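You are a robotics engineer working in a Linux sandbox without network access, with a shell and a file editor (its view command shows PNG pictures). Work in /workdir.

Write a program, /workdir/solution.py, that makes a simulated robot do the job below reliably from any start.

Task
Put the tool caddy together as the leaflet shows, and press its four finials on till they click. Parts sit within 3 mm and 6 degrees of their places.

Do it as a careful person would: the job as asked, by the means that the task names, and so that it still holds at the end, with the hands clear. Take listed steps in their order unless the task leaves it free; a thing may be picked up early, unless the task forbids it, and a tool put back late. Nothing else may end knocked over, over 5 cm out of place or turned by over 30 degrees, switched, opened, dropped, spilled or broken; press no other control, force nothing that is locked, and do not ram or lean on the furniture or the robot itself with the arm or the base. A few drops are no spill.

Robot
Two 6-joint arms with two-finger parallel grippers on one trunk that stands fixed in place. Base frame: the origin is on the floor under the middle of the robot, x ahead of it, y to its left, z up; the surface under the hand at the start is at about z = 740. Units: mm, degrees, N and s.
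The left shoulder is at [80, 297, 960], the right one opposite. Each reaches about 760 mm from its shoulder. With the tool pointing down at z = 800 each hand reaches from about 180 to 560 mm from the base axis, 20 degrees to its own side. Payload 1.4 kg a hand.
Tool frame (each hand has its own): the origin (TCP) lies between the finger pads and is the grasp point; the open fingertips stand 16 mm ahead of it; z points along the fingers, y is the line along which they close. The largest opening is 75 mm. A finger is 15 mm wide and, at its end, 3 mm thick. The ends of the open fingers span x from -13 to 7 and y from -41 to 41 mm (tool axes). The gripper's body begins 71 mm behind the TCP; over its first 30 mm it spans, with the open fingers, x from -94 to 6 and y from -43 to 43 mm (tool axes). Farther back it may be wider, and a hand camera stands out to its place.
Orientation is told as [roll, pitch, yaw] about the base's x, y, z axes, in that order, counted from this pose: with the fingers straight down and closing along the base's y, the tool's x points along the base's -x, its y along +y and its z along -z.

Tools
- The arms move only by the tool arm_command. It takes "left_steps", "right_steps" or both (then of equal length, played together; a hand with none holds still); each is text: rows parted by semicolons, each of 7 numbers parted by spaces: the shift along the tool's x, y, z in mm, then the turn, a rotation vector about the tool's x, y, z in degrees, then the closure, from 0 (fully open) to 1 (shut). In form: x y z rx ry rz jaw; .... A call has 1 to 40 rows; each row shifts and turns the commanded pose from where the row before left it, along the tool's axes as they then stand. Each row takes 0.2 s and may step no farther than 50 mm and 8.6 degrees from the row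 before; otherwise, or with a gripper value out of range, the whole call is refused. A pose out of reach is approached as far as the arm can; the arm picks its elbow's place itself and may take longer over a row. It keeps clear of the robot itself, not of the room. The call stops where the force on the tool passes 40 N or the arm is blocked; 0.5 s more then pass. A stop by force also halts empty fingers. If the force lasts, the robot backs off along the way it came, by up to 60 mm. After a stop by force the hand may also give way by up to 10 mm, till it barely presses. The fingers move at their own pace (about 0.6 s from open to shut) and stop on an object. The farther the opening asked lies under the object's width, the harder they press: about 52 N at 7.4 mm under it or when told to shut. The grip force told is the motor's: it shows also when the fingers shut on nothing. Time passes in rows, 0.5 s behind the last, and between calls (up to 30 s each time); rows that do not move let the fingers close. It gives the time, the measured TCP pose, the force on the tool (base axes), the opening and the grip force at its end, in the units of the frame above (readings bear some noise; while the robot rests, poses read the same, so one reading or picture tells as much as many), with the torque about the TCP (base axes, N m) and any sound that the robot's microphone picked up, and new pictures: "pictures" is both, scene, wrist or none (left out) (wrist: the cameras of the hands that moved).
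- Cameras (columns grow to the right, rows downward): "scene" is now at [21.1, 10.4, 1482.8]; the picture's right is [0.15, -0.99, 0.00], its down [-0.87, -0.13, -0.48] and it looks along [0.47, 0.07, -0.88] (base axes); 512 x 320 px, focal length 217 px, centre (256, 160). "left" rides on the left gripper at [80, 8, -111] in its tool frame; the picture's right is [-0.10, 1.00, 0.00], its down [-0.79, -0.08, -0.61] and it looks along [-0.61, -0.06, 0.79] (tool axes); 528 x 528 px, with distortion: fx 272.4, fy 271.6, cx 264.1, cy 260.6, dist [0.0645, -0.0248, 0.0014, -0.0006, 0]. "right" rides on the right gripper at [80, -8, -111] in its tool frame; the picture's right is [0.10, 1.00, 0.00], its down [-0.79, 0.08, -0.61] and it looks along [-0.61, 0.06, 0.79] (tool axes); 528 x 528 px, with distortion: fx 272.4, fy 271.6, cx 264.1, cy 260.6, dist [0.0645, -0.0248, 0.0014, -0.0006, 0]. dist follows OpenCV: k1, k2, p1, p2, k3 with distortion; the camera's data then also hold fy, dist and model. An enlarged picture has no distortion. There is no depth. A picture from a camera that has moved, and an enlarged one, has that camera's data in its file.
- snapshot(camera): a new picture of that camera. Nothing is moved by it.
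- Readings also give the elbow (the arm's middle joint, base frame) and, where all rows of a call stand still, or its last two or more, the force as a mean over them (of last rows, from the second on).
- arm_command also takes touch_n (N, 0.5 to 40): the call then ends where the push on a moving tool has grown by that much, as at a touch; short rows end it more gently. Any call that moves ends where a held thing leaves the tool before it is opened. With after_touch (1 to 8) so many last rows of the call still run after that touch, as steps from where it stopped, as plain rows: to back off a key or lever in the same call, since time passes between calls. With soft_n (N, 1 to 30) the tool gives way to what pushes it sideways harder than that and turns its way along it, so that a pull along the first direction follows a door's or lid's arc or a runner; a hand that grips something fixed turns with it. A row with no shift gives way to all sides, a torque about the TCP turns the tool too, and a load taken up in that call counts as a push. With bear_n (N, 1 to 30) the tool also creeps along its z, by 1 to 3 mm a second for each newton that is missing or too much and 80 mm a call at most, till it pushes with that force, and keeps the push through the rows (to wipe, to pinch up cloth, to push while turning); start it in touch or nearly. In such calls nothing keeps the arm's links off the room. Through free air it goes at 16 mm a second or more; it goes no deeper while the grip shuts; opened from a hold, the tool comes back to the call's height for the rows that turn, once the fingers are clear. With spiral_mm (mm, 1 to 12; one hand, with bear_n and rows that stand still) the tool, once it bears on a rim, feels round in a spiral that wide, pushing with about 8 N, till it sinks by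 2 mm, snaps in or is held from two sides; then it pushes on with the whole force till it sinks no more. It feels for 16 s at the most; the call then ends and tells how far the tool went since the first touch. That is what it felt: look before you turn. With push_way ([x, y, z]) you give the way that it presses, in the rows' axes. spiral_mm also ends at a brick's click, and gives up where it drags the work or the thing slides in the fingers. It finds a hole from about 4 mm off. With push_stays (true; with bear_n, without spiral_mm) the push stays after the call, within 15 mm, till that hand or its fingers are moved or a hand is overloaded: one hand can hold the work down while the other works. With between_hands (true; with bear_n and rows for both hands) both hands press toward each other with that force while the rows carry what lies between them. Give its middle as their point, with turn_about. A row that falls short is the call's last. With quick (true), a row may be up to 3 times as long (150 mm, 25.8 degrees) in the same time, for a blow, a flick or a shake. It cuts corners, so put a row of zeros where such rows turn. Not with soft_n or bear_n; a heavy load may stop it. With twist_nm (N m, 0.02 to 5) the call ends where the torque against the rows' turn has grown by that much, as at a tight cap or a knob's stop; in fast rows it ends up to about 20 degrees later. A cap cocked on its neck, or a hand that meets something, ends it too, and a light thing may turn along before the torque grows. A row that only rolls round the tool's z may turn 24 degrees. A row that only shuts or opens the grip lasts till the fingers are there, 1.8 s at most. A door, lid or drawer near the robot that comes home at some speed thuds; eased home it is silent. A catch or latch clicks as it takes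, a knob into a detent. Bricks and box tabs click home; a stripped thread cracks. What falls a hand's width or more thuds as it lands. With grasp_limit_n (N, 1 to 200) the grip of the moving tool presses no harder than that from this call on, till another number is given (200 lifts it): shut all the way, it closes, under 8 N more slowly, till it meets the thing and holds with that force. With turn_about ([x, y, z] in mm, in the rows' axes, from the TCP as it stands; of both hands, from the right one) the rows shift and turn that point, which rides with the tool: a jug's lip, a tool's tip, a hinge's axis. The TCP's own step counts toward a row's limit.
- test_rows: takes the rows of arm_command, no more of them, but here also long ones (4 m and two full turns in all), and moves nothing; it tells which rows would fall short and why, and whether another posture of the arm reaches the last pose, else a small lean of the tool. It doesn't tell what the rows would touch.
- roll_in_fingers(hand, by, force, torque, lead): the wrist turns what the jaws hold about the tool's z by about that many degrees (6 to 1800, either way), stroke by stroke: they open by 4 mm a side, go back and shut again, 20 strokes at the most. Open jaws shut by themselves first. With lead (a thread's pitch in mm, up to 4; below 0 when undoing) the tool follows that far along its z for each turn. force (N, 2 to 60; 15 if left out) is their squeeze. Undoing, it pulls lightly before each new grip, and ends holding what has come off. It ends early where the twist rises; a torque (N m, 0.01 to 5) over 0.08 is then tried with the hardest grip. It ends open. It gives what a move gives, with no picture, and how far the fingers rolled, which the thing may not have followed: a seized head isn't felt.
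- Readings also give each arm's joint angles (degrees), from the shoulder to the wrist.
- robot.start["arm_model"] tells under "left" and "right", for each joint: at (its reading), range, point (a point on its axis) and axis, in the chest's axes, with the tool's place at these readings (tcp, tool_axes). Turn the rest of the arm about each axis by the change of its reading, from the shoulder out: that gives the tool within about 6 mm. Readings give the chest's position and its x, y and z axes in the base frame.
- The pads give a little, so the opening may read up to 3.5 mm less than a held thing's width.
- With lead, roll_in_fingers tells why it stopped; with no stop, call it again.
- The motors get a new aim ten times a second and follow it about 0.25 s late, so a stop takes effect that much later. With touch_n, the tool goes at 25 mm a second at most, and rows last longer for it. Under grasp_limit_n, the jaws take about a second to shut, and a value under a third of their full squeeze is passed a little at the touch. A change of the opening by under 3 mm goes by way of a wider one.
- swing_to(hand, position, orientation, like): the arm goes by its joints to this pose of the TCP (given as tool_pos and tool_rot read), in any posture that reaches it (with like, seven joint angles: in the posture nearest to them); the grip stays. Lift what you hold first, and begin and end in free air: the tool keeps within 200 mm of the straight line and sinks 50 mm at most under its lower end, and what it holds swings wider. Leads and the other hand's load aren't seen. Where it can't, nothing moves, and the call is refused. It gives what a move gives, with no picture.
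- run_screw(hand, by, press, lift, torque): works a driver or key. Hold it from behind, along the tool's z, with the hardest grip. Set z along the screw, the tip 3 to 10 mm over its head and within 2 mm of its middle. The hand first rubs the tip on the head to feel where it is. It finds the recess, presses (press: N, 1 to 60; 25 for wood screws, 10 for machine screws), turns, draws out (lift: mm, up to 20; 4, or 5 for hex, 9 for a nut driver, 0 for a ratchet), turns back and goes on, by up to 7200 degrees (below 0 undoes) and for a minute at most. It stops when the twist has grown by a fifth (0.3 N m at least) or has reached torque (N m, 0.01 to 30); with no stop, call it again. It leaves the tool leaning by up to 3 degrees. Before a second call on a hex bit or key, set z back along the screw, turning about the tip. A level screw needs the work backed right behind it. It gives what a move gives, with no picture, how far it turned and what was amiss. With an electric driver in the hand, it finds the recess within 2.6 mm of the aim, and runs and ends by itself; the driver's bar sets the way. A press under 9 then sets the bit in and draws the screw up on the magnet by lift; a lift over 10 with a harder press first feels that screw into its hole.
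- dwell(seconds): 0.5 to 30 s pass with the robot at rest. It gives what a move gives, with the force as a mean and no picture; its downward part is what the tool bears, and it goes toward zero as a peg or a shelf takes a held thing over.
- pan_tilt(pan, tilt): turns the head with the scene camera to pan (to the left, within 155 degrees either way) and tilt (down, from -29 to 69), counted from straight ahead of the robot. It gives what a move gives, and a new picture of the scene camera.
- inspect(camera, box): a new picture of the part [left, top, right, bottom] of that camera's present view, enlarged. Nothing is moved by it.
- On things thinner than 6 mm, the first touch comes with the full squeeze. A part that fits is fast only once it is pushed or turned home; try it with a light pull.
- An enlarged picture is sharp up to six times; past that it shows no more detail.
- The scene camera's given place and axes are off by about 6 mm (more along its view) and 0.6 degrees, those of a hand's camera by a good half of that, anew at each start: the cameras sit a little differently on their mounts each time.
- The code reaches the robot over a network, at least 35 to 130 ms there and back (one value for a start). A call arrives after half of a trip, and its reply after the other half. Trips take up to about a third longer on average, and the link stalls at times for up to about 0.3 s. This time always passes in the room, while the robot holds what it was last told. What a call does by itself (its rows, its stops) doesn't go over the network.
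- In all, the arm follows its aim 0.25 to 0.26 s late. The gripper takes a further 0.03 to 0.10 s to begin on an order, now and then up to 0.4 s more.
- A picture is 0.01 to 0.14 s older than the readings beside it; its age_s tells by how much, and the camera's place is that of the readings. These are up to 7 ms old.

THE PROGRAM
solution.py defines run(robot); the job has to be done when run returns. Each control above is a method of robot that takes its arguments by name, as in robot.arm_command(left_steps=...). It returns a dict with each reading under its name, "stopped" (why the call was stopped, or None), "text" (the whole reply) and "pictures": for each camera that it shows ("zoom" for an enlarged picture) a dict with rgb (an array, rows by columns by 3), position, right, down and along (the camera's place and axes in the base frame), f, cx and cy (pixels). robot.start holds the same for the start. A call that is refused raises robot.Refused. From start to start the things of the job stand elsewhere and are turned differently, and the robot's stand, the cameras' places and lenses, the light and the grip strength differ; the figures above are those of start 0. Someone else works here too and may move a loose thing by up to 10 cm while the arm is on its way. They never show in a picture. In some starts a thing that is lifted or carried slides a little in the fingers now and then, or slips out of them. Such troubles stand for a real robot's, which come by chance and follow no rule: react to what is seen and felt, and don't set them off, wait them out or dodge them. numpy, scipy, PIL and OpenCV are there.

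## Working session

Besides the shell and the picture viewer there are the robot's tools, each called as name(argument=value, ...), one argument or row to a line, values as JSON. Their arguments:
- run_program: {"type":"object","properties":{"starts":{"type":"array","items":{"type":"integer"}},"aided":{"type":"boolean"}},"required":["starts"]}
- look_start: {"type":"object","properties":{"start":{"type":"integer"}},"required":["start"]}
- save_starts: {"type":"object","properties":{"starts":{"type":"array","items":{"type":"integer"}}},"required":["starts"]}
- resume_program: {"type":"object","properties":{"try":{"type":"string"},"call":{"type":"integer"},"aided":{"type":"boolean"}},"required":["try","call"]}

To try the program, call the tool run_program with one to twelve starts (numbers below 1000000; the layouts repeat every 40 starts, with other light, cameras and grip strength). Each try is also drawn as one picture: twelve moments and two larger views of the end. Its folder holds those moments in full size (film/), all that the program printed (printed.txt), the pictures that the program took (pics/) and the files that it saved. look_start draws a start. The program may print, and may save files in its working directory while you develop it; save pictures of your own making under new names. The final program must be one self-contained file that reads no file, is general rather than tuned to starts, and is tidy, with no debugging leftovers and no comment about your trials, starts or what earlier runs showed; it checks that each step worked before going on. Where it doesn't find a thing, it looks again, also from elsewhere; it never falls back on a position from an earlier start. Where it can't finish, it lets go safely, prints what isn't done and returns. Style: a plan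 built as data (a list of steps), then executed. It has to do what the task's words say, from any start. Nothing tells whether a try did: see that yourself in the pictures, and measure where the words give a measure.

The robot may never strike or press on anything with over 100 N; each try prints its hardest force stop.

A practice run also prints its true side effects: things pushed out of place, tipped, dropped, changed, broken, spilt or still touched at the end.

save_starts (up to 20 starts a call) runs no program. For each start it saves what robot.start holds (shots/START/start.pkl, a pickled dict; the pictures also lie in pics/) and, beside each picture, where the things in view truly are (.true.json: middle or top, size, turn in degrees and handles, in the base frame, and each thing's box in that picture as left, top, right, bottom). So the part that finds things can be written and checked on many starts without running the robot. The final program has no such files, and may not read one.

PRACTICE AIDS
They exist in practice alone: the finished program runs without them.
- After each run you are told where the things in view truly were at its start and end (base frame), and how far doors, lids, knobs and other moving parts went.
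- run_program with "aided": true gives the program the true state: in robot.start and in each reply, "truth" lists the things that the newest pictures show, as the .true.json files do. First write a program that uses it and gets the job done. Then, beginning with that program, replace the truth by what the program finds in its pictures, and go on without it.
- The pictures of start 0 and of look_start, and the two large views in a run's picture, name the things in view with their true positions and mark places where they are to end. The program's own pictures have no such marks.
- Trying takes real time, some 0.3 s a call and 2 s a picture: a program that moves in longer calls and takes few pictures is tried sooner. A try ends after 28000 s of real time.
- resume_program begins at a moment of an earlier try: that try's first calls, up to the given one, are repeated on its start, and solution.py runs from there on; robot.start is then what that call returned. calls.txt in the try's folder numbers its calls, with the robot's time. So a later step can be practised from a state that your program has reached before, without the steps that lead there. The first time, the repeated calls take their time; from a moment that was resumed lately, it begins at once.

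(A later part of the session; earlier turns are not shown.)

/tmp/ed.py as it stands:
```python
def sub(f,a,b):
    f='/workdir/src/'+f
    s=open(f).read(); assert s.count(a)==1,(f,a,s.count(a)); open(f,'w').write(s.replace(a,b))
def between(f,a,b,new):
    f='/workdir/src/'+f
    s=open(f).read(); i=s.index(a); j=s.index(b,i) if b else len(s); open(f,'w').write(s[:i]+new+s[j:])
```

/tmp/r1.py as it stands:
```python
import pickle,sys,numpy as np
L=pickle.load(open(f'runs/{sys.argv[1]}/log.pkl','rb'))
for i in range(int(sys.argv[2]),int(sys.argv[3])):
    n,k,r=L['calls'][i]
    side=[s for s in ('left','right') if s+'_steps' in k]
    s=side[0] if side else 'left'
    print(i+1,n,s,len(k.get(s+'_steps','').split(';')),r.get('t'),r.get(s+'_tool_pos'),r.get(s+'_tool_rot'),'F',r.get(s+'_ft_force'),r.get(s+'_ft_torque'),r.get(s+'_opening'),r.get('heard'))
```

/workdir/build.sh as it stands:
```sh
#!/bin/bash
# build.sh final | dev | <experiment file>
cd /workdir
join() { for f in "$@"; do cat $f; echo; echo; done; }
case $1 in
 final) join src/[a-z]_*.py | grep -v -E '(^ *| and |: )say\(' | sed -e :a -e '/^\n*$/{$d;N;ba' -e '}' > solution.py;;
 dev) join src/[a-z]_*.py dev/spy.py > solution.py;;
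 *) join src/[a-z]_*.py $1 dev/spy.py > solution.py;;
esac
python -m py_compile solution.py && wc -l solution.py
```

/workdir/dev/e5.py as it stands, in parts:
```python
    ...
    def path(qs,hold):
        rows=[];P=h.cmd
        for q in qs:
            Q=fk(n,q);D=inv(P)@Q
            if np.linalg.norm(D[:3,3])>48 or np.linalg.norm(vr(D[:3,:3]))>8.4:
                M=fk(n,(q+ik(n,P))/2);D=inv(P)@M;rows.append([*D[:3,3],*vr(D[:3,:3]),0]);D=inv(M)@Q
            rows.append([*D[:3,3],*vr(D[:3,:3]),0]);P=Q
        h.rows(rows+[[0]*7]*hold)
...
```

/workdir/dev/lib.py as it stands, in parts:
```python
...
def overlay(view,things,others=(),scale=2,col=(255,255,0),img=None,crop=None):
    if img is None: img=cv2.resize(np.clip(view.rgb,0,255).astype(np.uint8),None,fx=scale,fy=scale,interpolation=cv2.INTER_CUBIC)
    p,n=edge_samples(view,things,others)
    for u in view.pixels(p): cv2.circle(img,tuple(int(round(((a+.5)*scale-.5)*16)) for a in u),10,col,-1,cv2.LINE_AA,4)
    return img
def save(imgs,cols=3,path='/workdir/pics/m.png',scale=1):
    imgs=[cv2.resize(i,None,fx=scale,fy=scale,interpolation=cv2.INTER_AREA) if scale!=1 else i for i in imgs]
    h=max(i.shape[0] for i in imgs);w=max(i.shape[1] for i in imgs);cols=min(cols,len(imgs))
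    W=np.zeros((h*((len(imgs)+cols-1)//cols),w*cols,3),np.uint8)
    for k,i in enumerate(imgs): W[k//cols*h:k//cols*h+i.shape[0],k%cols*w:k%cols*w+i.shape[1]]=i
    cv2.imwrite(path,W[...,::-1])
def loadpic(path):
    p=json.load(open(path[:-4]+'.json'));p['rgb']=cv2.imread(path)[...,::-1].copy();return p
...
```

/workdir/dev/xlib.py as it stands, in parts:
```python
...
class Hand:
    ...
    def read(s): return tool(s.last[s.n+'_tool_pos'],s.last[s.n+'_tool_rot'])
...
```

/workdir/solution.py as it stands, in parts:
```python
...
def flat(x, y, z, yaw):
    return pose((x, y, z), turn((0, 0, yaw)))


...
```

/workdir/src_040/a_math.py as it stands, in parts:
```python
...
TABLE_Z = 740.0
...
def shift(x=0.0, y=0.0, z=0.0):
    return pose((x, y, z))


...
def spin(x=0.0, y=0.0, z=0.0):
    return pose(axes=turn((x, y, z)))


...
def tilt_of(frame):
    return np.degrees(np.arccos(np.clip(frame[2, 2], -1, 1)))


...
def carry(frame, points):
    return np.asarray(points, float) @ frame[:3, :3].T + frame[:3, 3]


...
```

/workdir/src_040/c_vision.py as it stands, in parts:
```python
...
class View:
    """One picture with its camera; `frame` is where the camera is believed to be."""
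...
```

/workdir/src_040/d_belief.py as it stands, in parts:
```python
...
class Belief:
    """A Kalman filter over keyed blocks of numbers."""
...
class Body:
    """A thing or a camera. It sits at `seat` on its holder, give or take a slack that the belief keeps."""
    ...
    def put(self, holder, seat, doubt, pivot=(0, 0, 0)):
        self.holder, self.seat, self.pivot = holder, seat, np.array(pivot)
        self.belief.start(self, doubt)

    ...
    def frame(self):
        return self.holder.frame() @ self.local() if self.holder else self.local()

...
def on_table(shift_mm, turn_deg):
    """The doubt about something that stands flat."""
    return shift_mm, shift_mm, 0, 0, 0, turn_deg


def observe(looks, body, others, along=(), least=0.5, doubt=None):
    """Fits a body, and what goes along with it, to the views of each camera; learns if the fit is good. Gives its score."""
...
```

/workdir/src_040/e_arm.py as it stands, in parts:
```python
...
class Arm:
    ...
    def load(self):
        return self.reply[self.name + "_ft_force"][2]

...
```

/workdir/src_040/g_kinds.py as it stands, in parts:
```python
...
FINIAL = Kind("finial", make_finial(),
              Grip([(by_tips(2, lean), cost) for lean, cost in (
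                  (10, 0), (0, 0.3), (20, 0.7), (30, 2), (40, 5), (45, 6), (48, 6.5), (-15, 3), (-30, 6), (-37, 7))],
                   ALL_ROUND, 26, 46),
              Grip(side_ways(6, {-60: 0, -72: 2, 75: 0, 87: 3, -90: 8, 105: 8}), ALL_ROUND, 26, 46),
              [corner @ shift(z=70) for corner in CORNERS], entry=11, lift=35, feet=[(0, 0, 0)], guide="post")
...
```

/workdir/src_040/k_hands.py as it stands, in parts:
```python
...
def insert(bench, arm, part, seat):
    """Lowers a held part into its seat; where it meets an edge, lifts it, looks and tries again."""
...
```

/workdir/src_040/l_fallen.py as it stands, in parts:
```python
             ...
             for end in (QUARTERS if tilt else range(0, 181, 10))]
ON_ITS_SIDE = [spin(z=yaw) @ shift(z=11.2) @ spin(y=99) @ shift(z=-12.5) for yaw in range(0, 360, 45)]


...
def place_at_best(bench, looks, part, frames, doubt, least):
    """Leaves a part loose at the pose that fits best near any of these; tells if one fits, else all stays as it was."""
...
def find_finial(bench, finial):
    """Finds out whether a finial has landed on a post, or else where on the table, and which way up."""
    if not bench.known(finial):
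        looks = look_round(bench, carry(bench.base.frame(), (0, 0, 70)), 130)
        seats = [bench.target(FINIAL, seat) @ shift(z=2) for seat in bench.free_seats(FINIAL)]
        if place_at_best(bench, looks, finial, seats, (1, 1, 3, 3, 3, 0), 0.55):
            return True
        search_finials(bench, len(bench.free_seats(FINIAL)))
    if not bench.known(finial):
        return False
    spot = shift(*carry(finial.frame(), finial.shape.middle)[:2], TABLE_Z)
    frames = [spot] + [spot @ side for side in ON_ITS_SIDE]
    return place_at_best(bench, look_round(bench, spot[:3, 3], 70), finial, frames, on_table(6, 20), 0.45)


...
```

run_program(
  starts=[421,407,420,433],
)

```text
start 421: the program ran to its end; ended at 384 s after 190 calls; force stops 1, the hardest at 40 N; side effects: none; picture: runs/042_start421/film.png
truly, at the start (base frame, mm): caddy base middle [392.0, 125.0, 748.0], turned -156.0 degrees; grooved post middle [450.0, -163.0, 793.0], turned -85.0 degrees; grooved post middle [455.0, -221.0, 793.0], turned -175.0 degrees; grooved post middle [459.0, -279.0, 793.0], turned 5.0 degrees; grooved post middle [464.0, -337.0, 793.0], turned -85.0 degrees; cross divider middle [311.0, 352.0, 777.0], turned -83.0 degrees; short panel middle [394.0, 363.0, 781.0], turned -83.0 degrees; long panel middle [478.0, 373.0, 781.0], turned -83.0 degrees; cross divider middle [353.0, 357.0, 777.0], turned -83.0 degrees; short panel middle [436.0, 368.0, 781.0], turned -83.0 degrees; long panel middle [519.0, 379.0, 781.0], turned -83.0 degrees; handle board middle [561.0, 384.0, 807.0], turned -83.0 degrees; turned finial middle [387.0, -416.0, 753.0], turned 123.0 degrees; turned finial middle [532.0, -171.0, 753.0], turned -132.0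 degrees; turned finial middle [325.0, -128.0, 753.0], turned 175.0 degrees; turned finial middle [341.0, -50.0, 753.0], turned -88.0 degrees
truly, at the end (base frame, mm): caddy base middle [392.0, 126.0, 748.0], turned -156.0 degrees; grooved post middle [450.0, -163.0, 793.0], turned -85.0 degrees; grooved post middle [455.0, -221.0, 793.0], turned -175.0 degrees; grooved post middle [459.0, -279.0, 793.0], turned 5.0 degrees; grooved post middle [464.0, -337.0, 793.0], turned -85.0 degrees; cross divider middle [311.0, 352.0, 777.0], turned -83.0 degrees; short panel middle [394.0, 363.0, 781.0], turned -83.0 degrees; long panel middle [478.0, 373.0, 781.0], turned -83.0 degrees; cross divider middle [353.0, 357.0, 777.0], turned -83.0 degrees; short panel middle [436.0, 368.0, 781.0], turned -83.0 degrees; long panel middle [519.0, 379.0, 781.0], turned -83.0 degrees; handle board middle [561.0, 384.0, 807.0], turned -83.0 degrees; turned finial middle [387.0, -416.0, 753.0], turned 123.0 degrees; turned finial middle [532.0, -171.0, 753.0], turned -132.0 degrees; turned finial middle [325.0, -128.0, 753.0], turned 175.0 degrees; turned finial middle [450.0, -2.0, 753.0], turned 59.0 degrees
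all standing at call 10
tipped 1
Trouble in the step 'tip': the finial is not where it was.
all standing at call 85
tipped 2
Trouble in the step 'tip': the finial is not where it was.
all standing at call 157
Trouble in the step 'tip': the right arm was stopped (stopped in row 1 (right hand): the force on the tool passed its limit at 40 N (the readings are from after the stop); the commanded pose is now the measured one).
all standing at call 188
The caddy is put together.
real 446 s, calls 190

start 407: the program ran to its end; ended at 420 s after 203 calls; force stops 0; side effects: none; picture: runs/042_start407/film.png
truly, at the start (base frame, mm): caddy base middle [358.0, 34.0, 748.0], turned -18.0 degrees; grooved post middle [438.0, -243.0, 793.0], turned -111.0 degrees; grooved post middle [417.0, -297.0, 793.0], turned 159.0 degrees; grooved post middle [396.0, -351.0, 793.0], turned -21.0 degrees; grooved post middle [375.0, -406.0, 793.0], turned -111.0 degrees; cross divider middle [362.0, 305.0, 777.0], turned -99.0 degrees; short panel middle [445.0, 292.0, 781.0], turned -99.0 degrees; long panel middle [528.0, 280.0, 781.0], turned -99.0 degrees; cross divider middle [404.0, 298.0, 777.0], turned -99.0 degrees; short panel middle [487.0, 286.0, 781.0], turned -99.0 degrees; long panel middle [570.0, 273.0, 781.0], turned -99.0 degrees; handle board middle [611.0, 267.0, 807.0], turned -99.0 degrees; turned finial middle [447.0, -165.0, 753.0], turned -78.0 degrees; turned finial middle [348.0, -101.0, 753.0], turned -20.0 degrees; turned finial middle [299.0, -203.0, 753.0], turned -70.0 degrees; turned finial middle [301.0, -359.0, 753.0], turned 36.0 degrees
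truly, at the end (base frame, mm): caddy base middle [359.0, 33.0, 748.0], turned -18.0 degrees; grooved post middle [438.0, -243.0, 793.0], turned -111.0 degrees; grooved post middle [417.0, -297.0, 793.0], turned 159.0 degrees; grooved post middle [396.0, -351.0, 793.0], turned -21.0 degrees; grooved post middle [375.0, -406.0, 793.0], turned -111.0 degrees; cross divider middle [362.0, 305.0, 777.0], turned -99.0 degrees; short panel middle [445.0, 292.0, 781.0], turned -99.0 degrees; long panel middle [528.0, 280.0, 781.0], turned -99.0 degrees; cross divider middle [404.0, 298.0, 777.0], turned -99.0 degrees; short panel middle [487.0, 286.0, 781.0], turned -99.0 degrees; long panel middle [570.0, 273.0, 781.0], turned -99.0 degrees; handle board middle [611.0, 267.0, 807.0], turned -99.0 degrees; turned finial middle [447.0, -165.0, 753.0], turned -78.0 degrees; turned finial middle [253.0, 234.0, 753.0], turned -81.0 degrees; turned finial middle [465.0, -54.0, 751.0], turned -111.0 degrees; turned finial middle [301.0, -359.0, 753.0], turned 36.0 degrees
all standing at call 10
tipped 1
Trouble in the step 'tip': the finial is not where it was.
all standing at call 85
tipped 2
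Trouble in the step 'tip': the finial is not where it was.
all standing at call 160
tipped 3
Trouble in the step 'tip': the finial is not where it was.
all standing at call 201
The caddy is put together.
real 502 s, calls 203

start 420: the program ran to its end; ended at 398 s after 196 calls; force stops 0; side effects: none; picture: runs/042_start420/film.png
truly, at the start (base frame, mm): caddy base middle [575.0, 48.0, 748.0], turned -102.0 degrees; grooved post middle [466.0, -127.0, 793.0], turned -100.0 degrees; grooved post middle [456.0, -184.0, 793.0], turned 170.0 degrees; grooved post middle [446.0, -242.0, 793.0], turned -10.0 degrees; grooved post middle [436.0, -299.0, 793.0], turned -100.0 degrees; cross divider middle [359.0, 285.0, 777.0], turned -82.0 degrees; short panel middle [442.0, 297.0, 781.0], turned -82.0 degrees; long panel middle [525.0, 309.0, 781.0], turned -82.0 degrees; cross divider middle [400.0, 291.0, 777.0], turned -82.0 degrees; short panel middle [484.0, 303.0, 781.0], turned -82.0 degrees; long panel middle [567.0, 314.0, 781.0], turned -82.0 degrees; handle board middle [608.0, 320.0, 807.0], turned -82.0 degrees; turned finial middle [393.0, 14.0, 753.0], turned -13.0 degrees; turned finial middle [419.0, -46.0, 753.0], turned 105.0 degrees; turned finial middle [586.0, -391.0, 753.0], turned 171.0 degrees; turned finial middle [364.0, -120.0, 753.0], turned -28.0 degrees
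truly, at the end (base frame, mm): caddy base middle [575.0, 48.0, 748.0], turned -102.0 degrees; grooved post middle [466.0, -127.0, 793.0], turned -100.0 degrees; grooved post middle [456.0, -184.0, 793.0], turned 170.0 degrees; grooved post middle [446.0, -242.0, 793.0], turned -10.0 degrees; grooved post middle [436.0, -299.0, 793.0], turned -100.0 degrees; cross divider middle [359.0, 285.0, 777.0], turned -82.0 degrees; short panel middle [442.0, 297.0, 781.0], turned -82.0 degrees; long panel middle [525.0, 309.0, 781.0], turned -82.0 degrees; cross divider middle [400.0, 291.0, 777.0], turned -82.0 degrees; short panel middle [484.0, 303.0, 781.0], turned -82.0 degrees; long panel middle [567.0, 314.0, 781.0], turned -82.0 degrees; handle board middle [608.0, 320.0, 807.0], turned -82.0 degrees; turned finial middle [372.0, -10.0, 753.0], turned 22.0 degrees; turned finial middle [359.0, 92.0, 751.0], turned 92.0 degrees; turned finial middle [586.0, -391.0, 753.0], turned 171.0 degrees; turned finial middle [364.0, -120.0, 753.0], turned -28.0 degrees
all standing at call 10
tipped 1
Trouble in the step 'tip': tipped unseen.
all standing at call 51
tipped 2
Trouble in the step 'tip': the finial is not where it was.
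all standing at call 122
tipped 3
Trouble in the step 'tip': the finial is not where it was.
all standing at call 194
The caddy is put together.
real 459 s, calls 196

start 433: the program ran to its end; ended at 472 s after 232 calls; force stops 0; side effects: none; picture: runs/042_start433/film.png
truly, at the start (base frame, mm): caddy base middle [475.0, 3.0, 748.0], turned -18.0 degrees; grooved post middle [610.0, -178.0, 793.0], turned -105.0 degrees; grooved post middle [595.0, -234.0, 793.0], turned 165.0 degrees; grooved post middle [580.0, -290.0, 793.0], turned -15.0 degrees; grooved post middle [566.0, -347.0, 793.0], turned -105.0 degrees; cross divider middle [432.0, 190.0, 777.0], turned -62.0 degrees; short panel middle [506.0, 230.0, 781.0], turned -62.0 degrees; long panel middle [580.0, 270.0, 781.0], turned -62.0 degrees; cross divider middle [469.0, 210.0, 777.0], turned -62.0 degrees; short panel middle [543.0, 250.0, 781.0], turned -62.0 degrees; long panel middle [617.0, 289.0, 781.0], turned -62.0 degrees; handle board middle [654.0, 309.0, 807.0], turned -62.0 degrees; turned finial middle [318.0, -71.0, 753.0], turned 95.0 degrees; turned finial middle [367.0, -326.0, 753.0], turned 17.0 degrees; turned finial middle [417.0, -293.0, 753.0], turned -163.0 degrees; turned finial middle [389.0, -222.0, 753.0], turned -157.0 degrees
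truly, at the end (base frame, mm): caddy base middle [475.0, 3.0, 748.0], turned -18.0 degrees; grooved post middle [610.0, -178.0, 793.0], turned -105.0 degrees; grooved post middle [595.0, -234.0, 793.0], turned 165.0 degrees; grooved post middle [580.0, -290.0, 793.0], turned -15.0 degrees; grooved post middle [566.0, -347.0, 793.0], turned -105.0 degrees; cross divider middle [432.0, 190.0, 777.0], turned -62.0 degrees; short panel middle [506.0, 230.0, 781.0], turned -62.0 degrees; long panel middle [580.0, 270.0, 781.0], turned -62.0 degrees; cross divider middle [469.0, 210.0, 777.0], turned -62.0 degrees; short panel middle [543.0, 250.0, 781.0], turned -62.0 degrees; long panel middle [617.0, 289.0, 781.0], turned -62.0 degrees; handle board middle [654.0, 309.0, 807.0], turned -62.0 degrees; turned finial middle [318.0, -71.0, 753.0], turned 95.0 degrees; turned finial middle [367.0, -326.0, 753.0], turned 17.0 degrees; turned finial middle [414.0, -135.0, 753.0], turned 98.0 degrees; turned finial middle [389.0, -222.0, 753.0], turned -157.0 degrees
all standing at call 10
tipped 1
Trouble in the step 'tip': the finial is not where it was.
all standing at call 85
tipped 2
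Trouble in the step 'tip': tipped unseen.
all standing at call 158
tipped 3
Trouble in the step 'tip': the finial is not where it was.
all standing at call 230
The caddy is put together.
real 546 s, calls 232
```

```bash
cd /workdir; echo == 407; awk -F'[][]' '$2>=180' runs/042_start407/log.txt | grep -v -E 'rack|base' | cut -c1-130; echo == 420;  awk -F'[][]' '$2>=30 && $2<=52' runs/042_start420/log.txt | grep -v -E 'rack|base'| cut -c1-130; grep -E 'FOUND|TAKE UP' runs/042_start4*/log.txt | cut -c15-150; python /tmp/r1.py 042_start421 157 168;  awk -F'[][]' '$2>=157 && $2<=170' runs/042_start421/log.txt | tail -8 | cut -c1-150
```

```text
== 407
[181] obs88 r finial s=0.09 [ 0. -0.  0.] [ 0.  0. -0.] 0.1s
[181] obs89 r finial s=0.40 [ 0. -0.  0.] [ 0.  0. -0.] 0.1s
[181] TROUBLE the finial is not where it was 
[194] finial [ 307.82 -367.63  740.  ] 0.0
[194] finial [464.8  -54.17 740.  ] 0.0
[194] finial [ 453.53 -171.26  740.  ] 0.0
[194] finial [255.36 232.41 740.  ] -5.38
[201] obs96 h+l+r finial s=0.22 [-0.  0. -0.] [-0. -0. -0.] 0.4s
[201] obs97 h+l+r finial s=0.28 [ 0.  0. -0.] [ 0. -0.  0.] 0.3s
[201] obs98 h+l+r finial s=0.21 [ 0.  0. -0.] [-0.  0. -0.] 0.3s
[201] obs99 h+l+r finial s=0.23 [-0.  0.  0.] [ 0. -0. -0.] 0.3s
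[201] obs100 h+l+r finial s=0.21 [0. 0. 0.] [ 0.  0. -0.] 0.3s
[201] obs101 h+l+r finial s=0.21 [0. 0. 0.] [ 0. -0.  0.] 0.3s
[201] obs102 h+l+r finial s=0.19 [-0. -0.  0.] [-0.  0.  0.] 0.3s
[201] obs103 h+l+r finial s=0.20 [ 0. -0.  0.] [-0.  0.  0.] 0.3s
[201] obs104 h+l+r finial s=0.37 [-0.6 -1.2  3.9] [-7.6 -0.  -1.2] 0.4s
[201] obs105 h+l+r finial s=0.37 [ 0. -0.  0.] [-0.  0. -0.] 0.3s
[201] FOUND finial [464.8  -54.17 752.02] [0. 0. 1.]
== 420
[31] obs10 l finial s=0.26 [-0.  0.  0.] [ 0. -0. -0.] 0.1s
[31] obs11 l finial s=0.48 [11.8 23.8 -1.4] [0.8 0.  0.5] 0.1s
[31] TROUBLE tipped unseen 
[44] finial [ 589.66 -396.41  740.  ] 0.0
[44] finial [ 367.68 -126.94  740.  ] 0.0
[44] finial [396.17   4.11 740.  ] 0.0
[44] finial [361.39  82.   740.  ] 0.0
[51] obs19 h+l+r finial s=0.25 [0. 0. 0.] [-0. -0. -0.] 0.6s
[51] obs20 h+l+r finial s=0.42 [ 0.1  3.6 -0.7] [-8.6  0.  -1.4] 0.4s
[51] obs21 h+l+r finial s=0.22 [ 0.  0. -0.] [0. 0. 0.] 0.4s
[51] obs22 h+l+r finial s=0.24 [-0.  0. -0.] [ 0. -0.  0.] 0.4s
[51] obs23 h+l+r finial s=0.25 [ 0. -0. -0.] [ 0. -0.  0.] 0.3s
[51] obs24 h+l+r finial s=0.24 [ 0. -0.  0.] [-0. -0.  0.] 0.4s
[51] obs25 h+l+r finial s=0.25 [0. 0. 0.] [ 0.  0. -0.] 0.3s
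[51] obs26 h+l+r finial s=0.27 [0. 0. 0.] [-0. -0. -0.] 0.3s
[51] obs27 h+l+r finial s=0.30 [-0.  0.  0.] [-0. -0.  0.] 0.3s
[51] obs28 h+l+r finial s=0.42 [ 0.  0. -0.] [-0. -0. -0.] 0.3s
[51] FOUND finial [361.39  82.   752.02] [0. 0. 1.]
407/log.txt:[52] FOUND finial [283.44 -98.89 751.27] [ 0.74  0.65 -0.16]
407/log.txt:[52] TAKE UP finial 9.08 left False 1 [ 281.7  -100.42  759.34] [-0.34 -0.3  -0.89]
407/log.txt:[130] FOUND finial [285.55 -97.04 751.27] [ 0.69  0.71 -0.16]
407/log.txt:[130] TAKE UP finial 9.44 right False 3 [ 282.57 -100.13  760.04] [-0.14 -0.15 -0.98]
407/log.txt:[201] FOUND finial [464.8  -54.17 752.02] [0. 0. 1.]
420/log.txt:[51] FOUND finial [361.39  82.   752.02] [0. 0. 1.]
420/log.txt:[92] FOUND finial [378.11   0.64 751.27] [-0.79  0.6  -0.16]
420/log.txt:[92] TAKE UP finial 9.24 right False 3 [381.52  -1.95 760.04] [ 0.17 -0.13 -0.98]
420/log.txt:[164] FOUND finial [382.22  10.98 751.27] [ 0.82  0.55 -0.16]
420/log.txt:[164] TAKE UP finial 6.01 left False 1 [380.29   9.69 759.34] [-0.38 -0.25 -0.89]
421/log.txt:[54] FOUND finial [265.41  -3.82 751.27] [ 0.57  0.81 -0.16]
421/log.txt:[54] TAKE UP finial 8.96 left False 1 [264.07  -5.71 759.34] [-0.26 -0.37 -0.89]
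421/log.txt:[126] FOUND finial [449.24   0.99 751.27] [-0.8   0.58 -0.16]
421/log.txt:[126] TAKE UP finial 9.03 right False 3 [452.71  -1.52 760.04] [ 0.17 -0.12 -0.98]
421/log.txt:[188] FOUND finial [449.69  -2.46 752.02] [0. 0. 1.]
433/log.txt:[51] FOUND finial [324.56 120.94 751.27] [ 0.64 -0.75 -0.16]
433/log.txt:[51] TAKE UP finial 9.2 right False 1 [323.06 122.71 759.34] [-0.3   0.35 -0.89]
433/log.txt:[127] FOUND finial [ 404.46 -129.61  751.27] [ 0.38 -0.91 -0.16]
433/log.txt:[127] TAKE UP finial 9.38 right False 3 [ 402.82 -125.65  760.04] [-0.08  0.19 -0.98]
433/log.txt:[199] FOUND finial [ 406.47 -131.61  751.27] [ 0.5  -0.85 -0.16]
433/log.txt:[199] TAKE UP finial 8.94 right False 1 [ 405.29 -129.61  759.34] [-0.23  0.39 -0.89]
158 arm_command left 8 319.7 [241.8, 320.8, 996.7] [3.0, -41.3, -59.7] F [2.6, 0.4, 3.2] [0.06, 0.09, 0.07] 74.9 None
159 arm_command right 28 325.9 [413.9, -26.7, 840.7] [0.7, -33.5, 44.0] F [-0.5, -0.1, 2.9] [-0.03, 0.07, 0.09] 46.2 None
160 snapshot left 1 None None None F None None None None
161 arm_command right 6 327.9 [433.4, -10.9, 811.1] [1.3, -33.8, 43.4] F [-4.1, -4.9, 1.4] [-0.14, 0.02, 0.01] 46.2 None
162 arm_command right 8 330.0 [429.6, -12.9, 796.1] [1.2, -32.8, 43.0] F [-1.0, -1.2, 2.9] [-0.01, 0.09, 0.09] 46.2 None
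163 snapshot left 1 None None None F None None None None
164 arm_command right 9 332.5 [441.9, 1.5, 770.4] [1.4, -33.3, 43.6] F [-4.1, -4.1, 1.8] [-0.05, 0.05, -0.1] 46.2 None
165 arm_command right 5 334.1 [439.8, -1.0, 767.8] [1.0, -32.8, 43.9] F [1.5, -0.7, 2.9] [-0.01, 0.09, 0.01] 46.2 None
166 arm_command right 3 335.3 [440.2, -1.0, 768.4] [1.1, -32.9, 43.8] F [-2.9, -3.3, 0.5] [0.04, -0.05, 0.02] 46.2 None
167 arm_command right 1 336.2 [441.8, -0.6, 771.6] [1.0, -33.2, 43.7] F [0.4, 0.3, 0.8] [0.0, 0.02, 0.0] 23.0 None
168 arm_command right 3 337.4 [441.4, -0.2, 771.5] [1.0, -33.2, 43.8] F [-1.7, -0.8, 1.3] [0.04, 0.0, 0.05] 23.0 None
[157] obs83 h+l+r finial s=0.20 [0. 0. 0.] [ 0.  0. -0.] 0.3s
[157] obs84 h+l+r finial s=0.60 [-0.  0.  0.] [ 0.   0.  -3.9] 0.3s
[160] obs85 r finial s=0.87 [-1.   0.3 -0.6] [-0.   0.1  0. ] 0.1s
[163] obs86 r finial s=0.83 [-0.8 -0.1 -0.4] [-0.1  0.1  0.3] 0.1s
[163] pre-grasp 0 [ 0.03 -2.22  1.24]
[165] down [ 0.97 -1.12 -1.11] [ 0.24  0.15 -0.18]
[167] STOPPED stopped in row 1 (right hand): the force on the tool passed its limit at 40 N (the readings are from after the stop); the commanded pose
[167] TROUBLE the right arm was stopped (stopped in row 1 (right hand): the force on the tool passed its limit at 40 N (the readings are from after th
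```

```bash
cd /workdir && cat > /tmp/q12.py <<'E'
import sys; sys.path.insert(0,'/workdir/dev')
from lib import *
def case(run,k,true):
    L=pickle.load(open(f'/workdir/runs/{run}/log.pkl','rb')); o=L['obs'][k]
    fs=sorted(glob.glob(f'/workdir/runs/{run}/pics/*.png'),key=lambda f:int(f.split('/')[-1].split('_')[0]))
    fs=[f for f in fs if not f.split('/')[-1].startswith('000_')]
    views=[View(loadpic(fs[i])) for i in o['ids']]; print([fs[i].split('/')[-1] for i in o['ids']])
    res=[];ims=[]
    for yaw in range(0,360,10):
        B=Belief(); cams=[]
        for e in o['eyes0']:
            c=Body(B,'c'); c.put(None,e,(.5,.5,.5,.08,.08,.08)); cams.append(c)
        f=Body(B,'finial',FINIAL.shape,FINIAL)
        spot=shift(*carry(o['before'],FINIAL.shape.middle)[:2],TABLE_Z)
        f.put(None,spot@spin(z=yaw)@ON_ITS_SIDE[0],[0]*6,FINIAL.shape.middle)
        s=observe({c:[v] for c,v in zip(cams,views)},f,[],least=0.0,doubt=on_table(6,20))
        fr=f.frame(); res.append((s,yaw,fr,[c.frame() for c in cams]))
    print(' '.join(f"{y}>{np.degrees(np.arctan2(fr[1,2],fr[0,2]))%360:.0f}:{s:.2f}" for s,y,fr,_ in res if s>.3))
    s,y,fr,es=max(res,key=lambda r:r[0])
    for v,e in zip(views,es): v.frame=e; ims.append(overlay(v,[(FINIAL.shape,fr)],scale=1))
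    return ims
ims=case('042_start407',96,0)+case('042_start420',19,0)
save(ims,3,scale=.7)
E
python /tmp/q12.py
```

```text
['231_zoom.png', '234_zoom.png', '237_zoom.png']
300>320:0.37 310>318:0.38 320>323:0.41 330>323:0.41 340>322:0.32 350>322:0.35
['056_zoom.png', '060_zoom.png', '064_zoom.png']
0>9:0.40 10>9:0.41 20>7:0.38 30>9:0.37 50>42:0.32 310>319:0.30 320>320:0.30 340>351:0.37 350>359:0.37
```

View /workdir/pics/m.png

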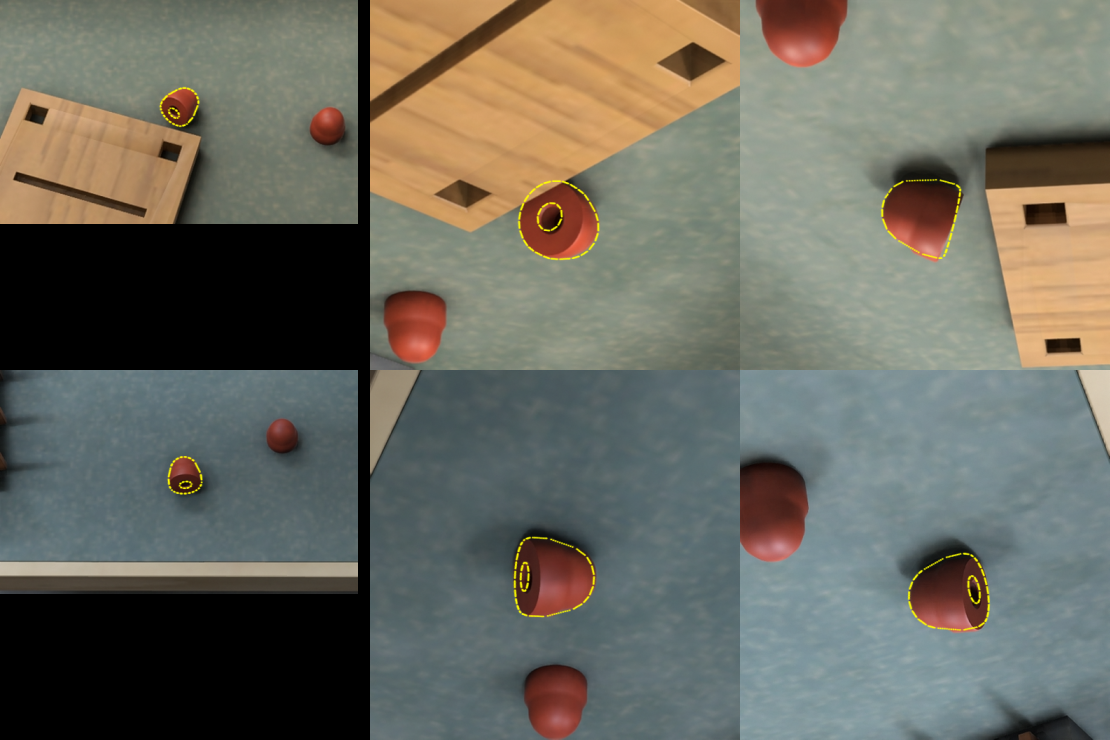

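```bash
cd /workdir && cat > /tmp/q13.py <<'E'
import sys,re; sys.path.insert(0,'/workdir/dev')
from lib import *
def case(run,k):
    L=pickle.load(open(f'/workdir/runs/{run}/log.pkl','rb')); o=L['obs'][k]
    fs=sorted(glob.glob(f'/workdir/runs/{run}/pics/*.png'),key=lambda f:int(f.split('/')[-1].split('_')[0]))
    fs=[f for f in fs if not f.split('/')[-1].startswith('000_')]
    views=[View(loadpic(fs[i])) for i in o['ids']]
    fr=o['before']; yaw=np.degrees(np.arctan2(fr[1,2],fr[0,2])); out=[]
    if fr[2,2]>.5: print(run,k,'upright %.2f'%o['score']); return
    for tilt,z,d in ((99,11.2,on_table(6,20)),(104,11.2,on_table(6,20)),(107,11,on_table(6,20)),(99,11.2,(6,6,1.5,0,0,20)),(102,11.2,(6,6,1.5,4,4,20))):
        B=Belief(); cams=[]
        for e in o['eyes0']:
            c=Body(B,'c'); c.put(None,e,(.5,.5,.5,.08,.08,.08)); cams.append(c)
        f=Body(B,'finial',FINIAL.shape,FINIAL)
        spot=shift(*carry(fr,FINIAL.shape.middle)[:2],TABLE_Z)
        f.put(None,spot@spin(z=yaw)@shift(z=z)@spin(y=tilt)@shift(z=-12.5),[0]*6,FINIAL.shape.middle)
        s=observe({c:[v] for c,v in zip(cams,views)},f,[],least=0.0,doubt=d)
        out.append('%.2f'%s)
    print(run,k,'%.2f'%o['score'],out,tilt_of(f.frame()).round(),carry(f.frame(),(0,0,12.5))[2].round(1))
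for run in ('042_start407','042_start420','042_start421','042_start433'):
    lines=open(f'/workdir/runs/{run}/log.txt').read().split('\n')
    for a,b in zip(lines,lines[1:]):
        if 'h+l+r finial' in a and 'h+l+r finial' not in b: case(run,int(re.search(r'obs(\d+)',a).group(1)))
E
python /tmp/q13.py; grep -h -A6 'TAKE UP' runs/042_start4*/log.txt | grep ' finial s=' | awk '{print $5}' | tr '\n' ' '
```

```text
042_start407 27 0.55 ['0.57', '0.43', '0.37', '0.59', '0.58'] 99.0 752.1
042_start407 44 upright 0.59
042_start407 66 0.55 ['0.56', '0.44', '0.38', '0.57', '0.57'] 99.0 752.0
042_start407 84 upright 0.59
042_start407 105 0.37 ['0.41', '0.45', '0.53', '0.41', '0.57'] 109.0 752.4
042_start420 28 0.42 ['0.43', '0.54', '0.51', '0.42', '0.56'] 106.0 751.4
042_start420 50 0.61 ['0.61', '0.49', '0.42', '0.61', '0.62'] 100.0 751.4
042_start420 69 upright 0.65
042_start420 91 0.58 ['0.58', '0.45', '0.41', '0.59', '0.61'] 99.0 752.1
042_start420 109 upright 0.66
042_start421 28 0.60 ['0.60', '0.46', '0.42', '0.60', '0.60'] 99.0 751.9
042_start421 45 upright 0.61
042_start421 66 0.60 ['0.60', '0.49', '0.43', '0.61', '0.63'] 100.0 751.8
042_start421 84 upright 0.60
042_start421 102 upright 0.61
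042_start433 27 0.57 ['0.58', '0.52', '0.45', '0.60', '0.61'] 99.0 752.3
042_start433 45 upright 0.60
042_start433 66 0.59 ['0.61', '0.55', '0.53', '0.62', '0.64'] 100.0 752.6
042_start433 84 upright 0.63
042_start433 105 0.57 ['0.60', '0.55', '0.52', '0.61', '0.62'] 99.0 752.1
042_start433 122 upright 0.62
s=0.73 s=0.71 s=0.74 s=0.74 s=0.78 s=0.84 s=0.82 s=0.80 s=0.79 s=0.81 s=0.77 s=0.81 s=0.90 s=0.87 s=0.87 s=0.74 s=0.84 s=0.87 s=0.88 
```

```bash
cd /workdir && python - <<'E'
exec(open('/tmp/ed.py').read())
sub('l_fallen.py','''ON_ITS_SIDE = [spin(z=yaw) @ shift(z=11.2) @ spin(y=99) @ shift(z=-12.5) for yaw in range(0, 360, 45)]
''','''ON_ITS_SIDE = [flat(0, 0, 11.2, yaw) @ spin(y=tilt) @ shift(z=-12.5) for yaw in range(0, 360, 30) for tilt in (99, 107)]
''')
sub('l_fallen.py','on_table(6, 20), 0.45)','on_table(6, 20), 0.42)')
E
cat > /tmp/q14.py <<'E'
import sys,re; sys.path.insert(0,'/workdir/dev')
from lib import *
class B2(Bench):
    def __init__(s): s.belief=Belief(); s.arms=[]; s.stands={}; s.parts=[]
def case(run,k):
    L=pickle.load(open(f'/workdir/runs/{run}/log.pkl','rb')); o=L['obs'][k]
    fs=sorted(glob.glob(f'/workdir/runs/{run}/pics/*.png'),key=lambda f:int(f.split('/')[-1].split('_')[0]))
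    fs=[f for f in fs if not f.split('/')[-1].startswith('000_')]
    views=[View(loadpic(fs[i])) for i in o['ids']]; b=B2(); cams=[]
    for e in o['eyes0']:
        c=Body(b.belief,'c'); c.put(None,e,(.5,.5,.5,.08,.08,.08)); cams.append(c)
    f=Body(b.belief,'finial',FINIAL.shape,FINIAL); spot=shift(*carry(o['before'],FINIAL.shape.middle)[:2]+(3,-3),TABLE_Z); f.put(None,spot,[0]*6)
    ok=place_at_best(b,{c:[v] for c,v in zip(cams,views)},f,[spot]+[spot@s for s in ON_ITS_SIDE],on_table(6,20),.42)
    print(run,k,ok,f.frame()[:3,2],o['before'][:3,2])
for c in (('042_start407',105),('042_start420',28),('042_start407',44),('042_start433',66)): case(*c)
E
python /tmp/q14.py; ./build.sh final; awk 'length>124' solution.py; diff solution_040.py solution.py; rm -rf src_043; cp -r src src_043; md5sum solution.py
```

```text
042_start407 105 True [ 0.74 -0.61 -0.29] [ 0.79 -0.6  -0.16]
042_start420 28 True [ 0.95  0.09 -0.29] [ 0.98  0.15 -0.16]
042_start407 44 True [0. 0. 1.] [0. 0. 1.]
042_start433 66 True [ 0.39 -0.91 -0.16] [ 0.38 -0.91 -0.16]
2310 solution.py
1273,1274c1273,1277
<                 places.pop(int(np.argmin(apart)))
<                 finial.loosen(on_table(max(5, min(apart) / 2), 0))
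---
>                 place = places.pop(int(np.argmin(apart)))
>                 if finial.last_seen is None:
>                     finial.loosen(on_table(max(5, min(apart) / 2), 0))
>                 else:
>                     finial.put(None, shift(*place, TABLE_Z), on_table(9, 0))
1994c1997
< ON_ITS_SIDE = [spin(z=yaw) @ shift(z=11.2) @ spin(y=99) @ shift(z=-12.5) for yaw in range(0, 360, 45)]
---
> ON_ITS_SIDE = [flat(0, 0, 11.2, yaw) @ spin(y=tilt) @ shift(z=-12.5) for yaw in range(0, 360, 30) for tilt in (99, 107)]
2083c2086
<     return place_at_best(bench, look_round(bench, spot[:3, 3], 70), finial, frames, on_table(6, 20), 0.45)
---
>     return place_at_best(bench, look_round(bench, spot[:3, 3], 70), finial, frames, on_table(6, 20), 0.42)
2187c2190
<     """Finds everything anew."""
---
>     """Finds everything anew, with a closer look at what has fallen and at what a hand has missed."""
2188a2192,2194
>     for part in bench.loose():
>         if part in bench.fallen() or any(part is body for _, body, _, _ in bench.snags):
>             part.last_seen = part.frame()
2193,2194d2198
<     for part in bench.fallen():
<         part.last_seen = part.frame()
2262c2266
<     tries: int = 5
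---
>     tries: int = 8
a3f27176c3e296d7011c10c5806fb5d3  solution.py
```

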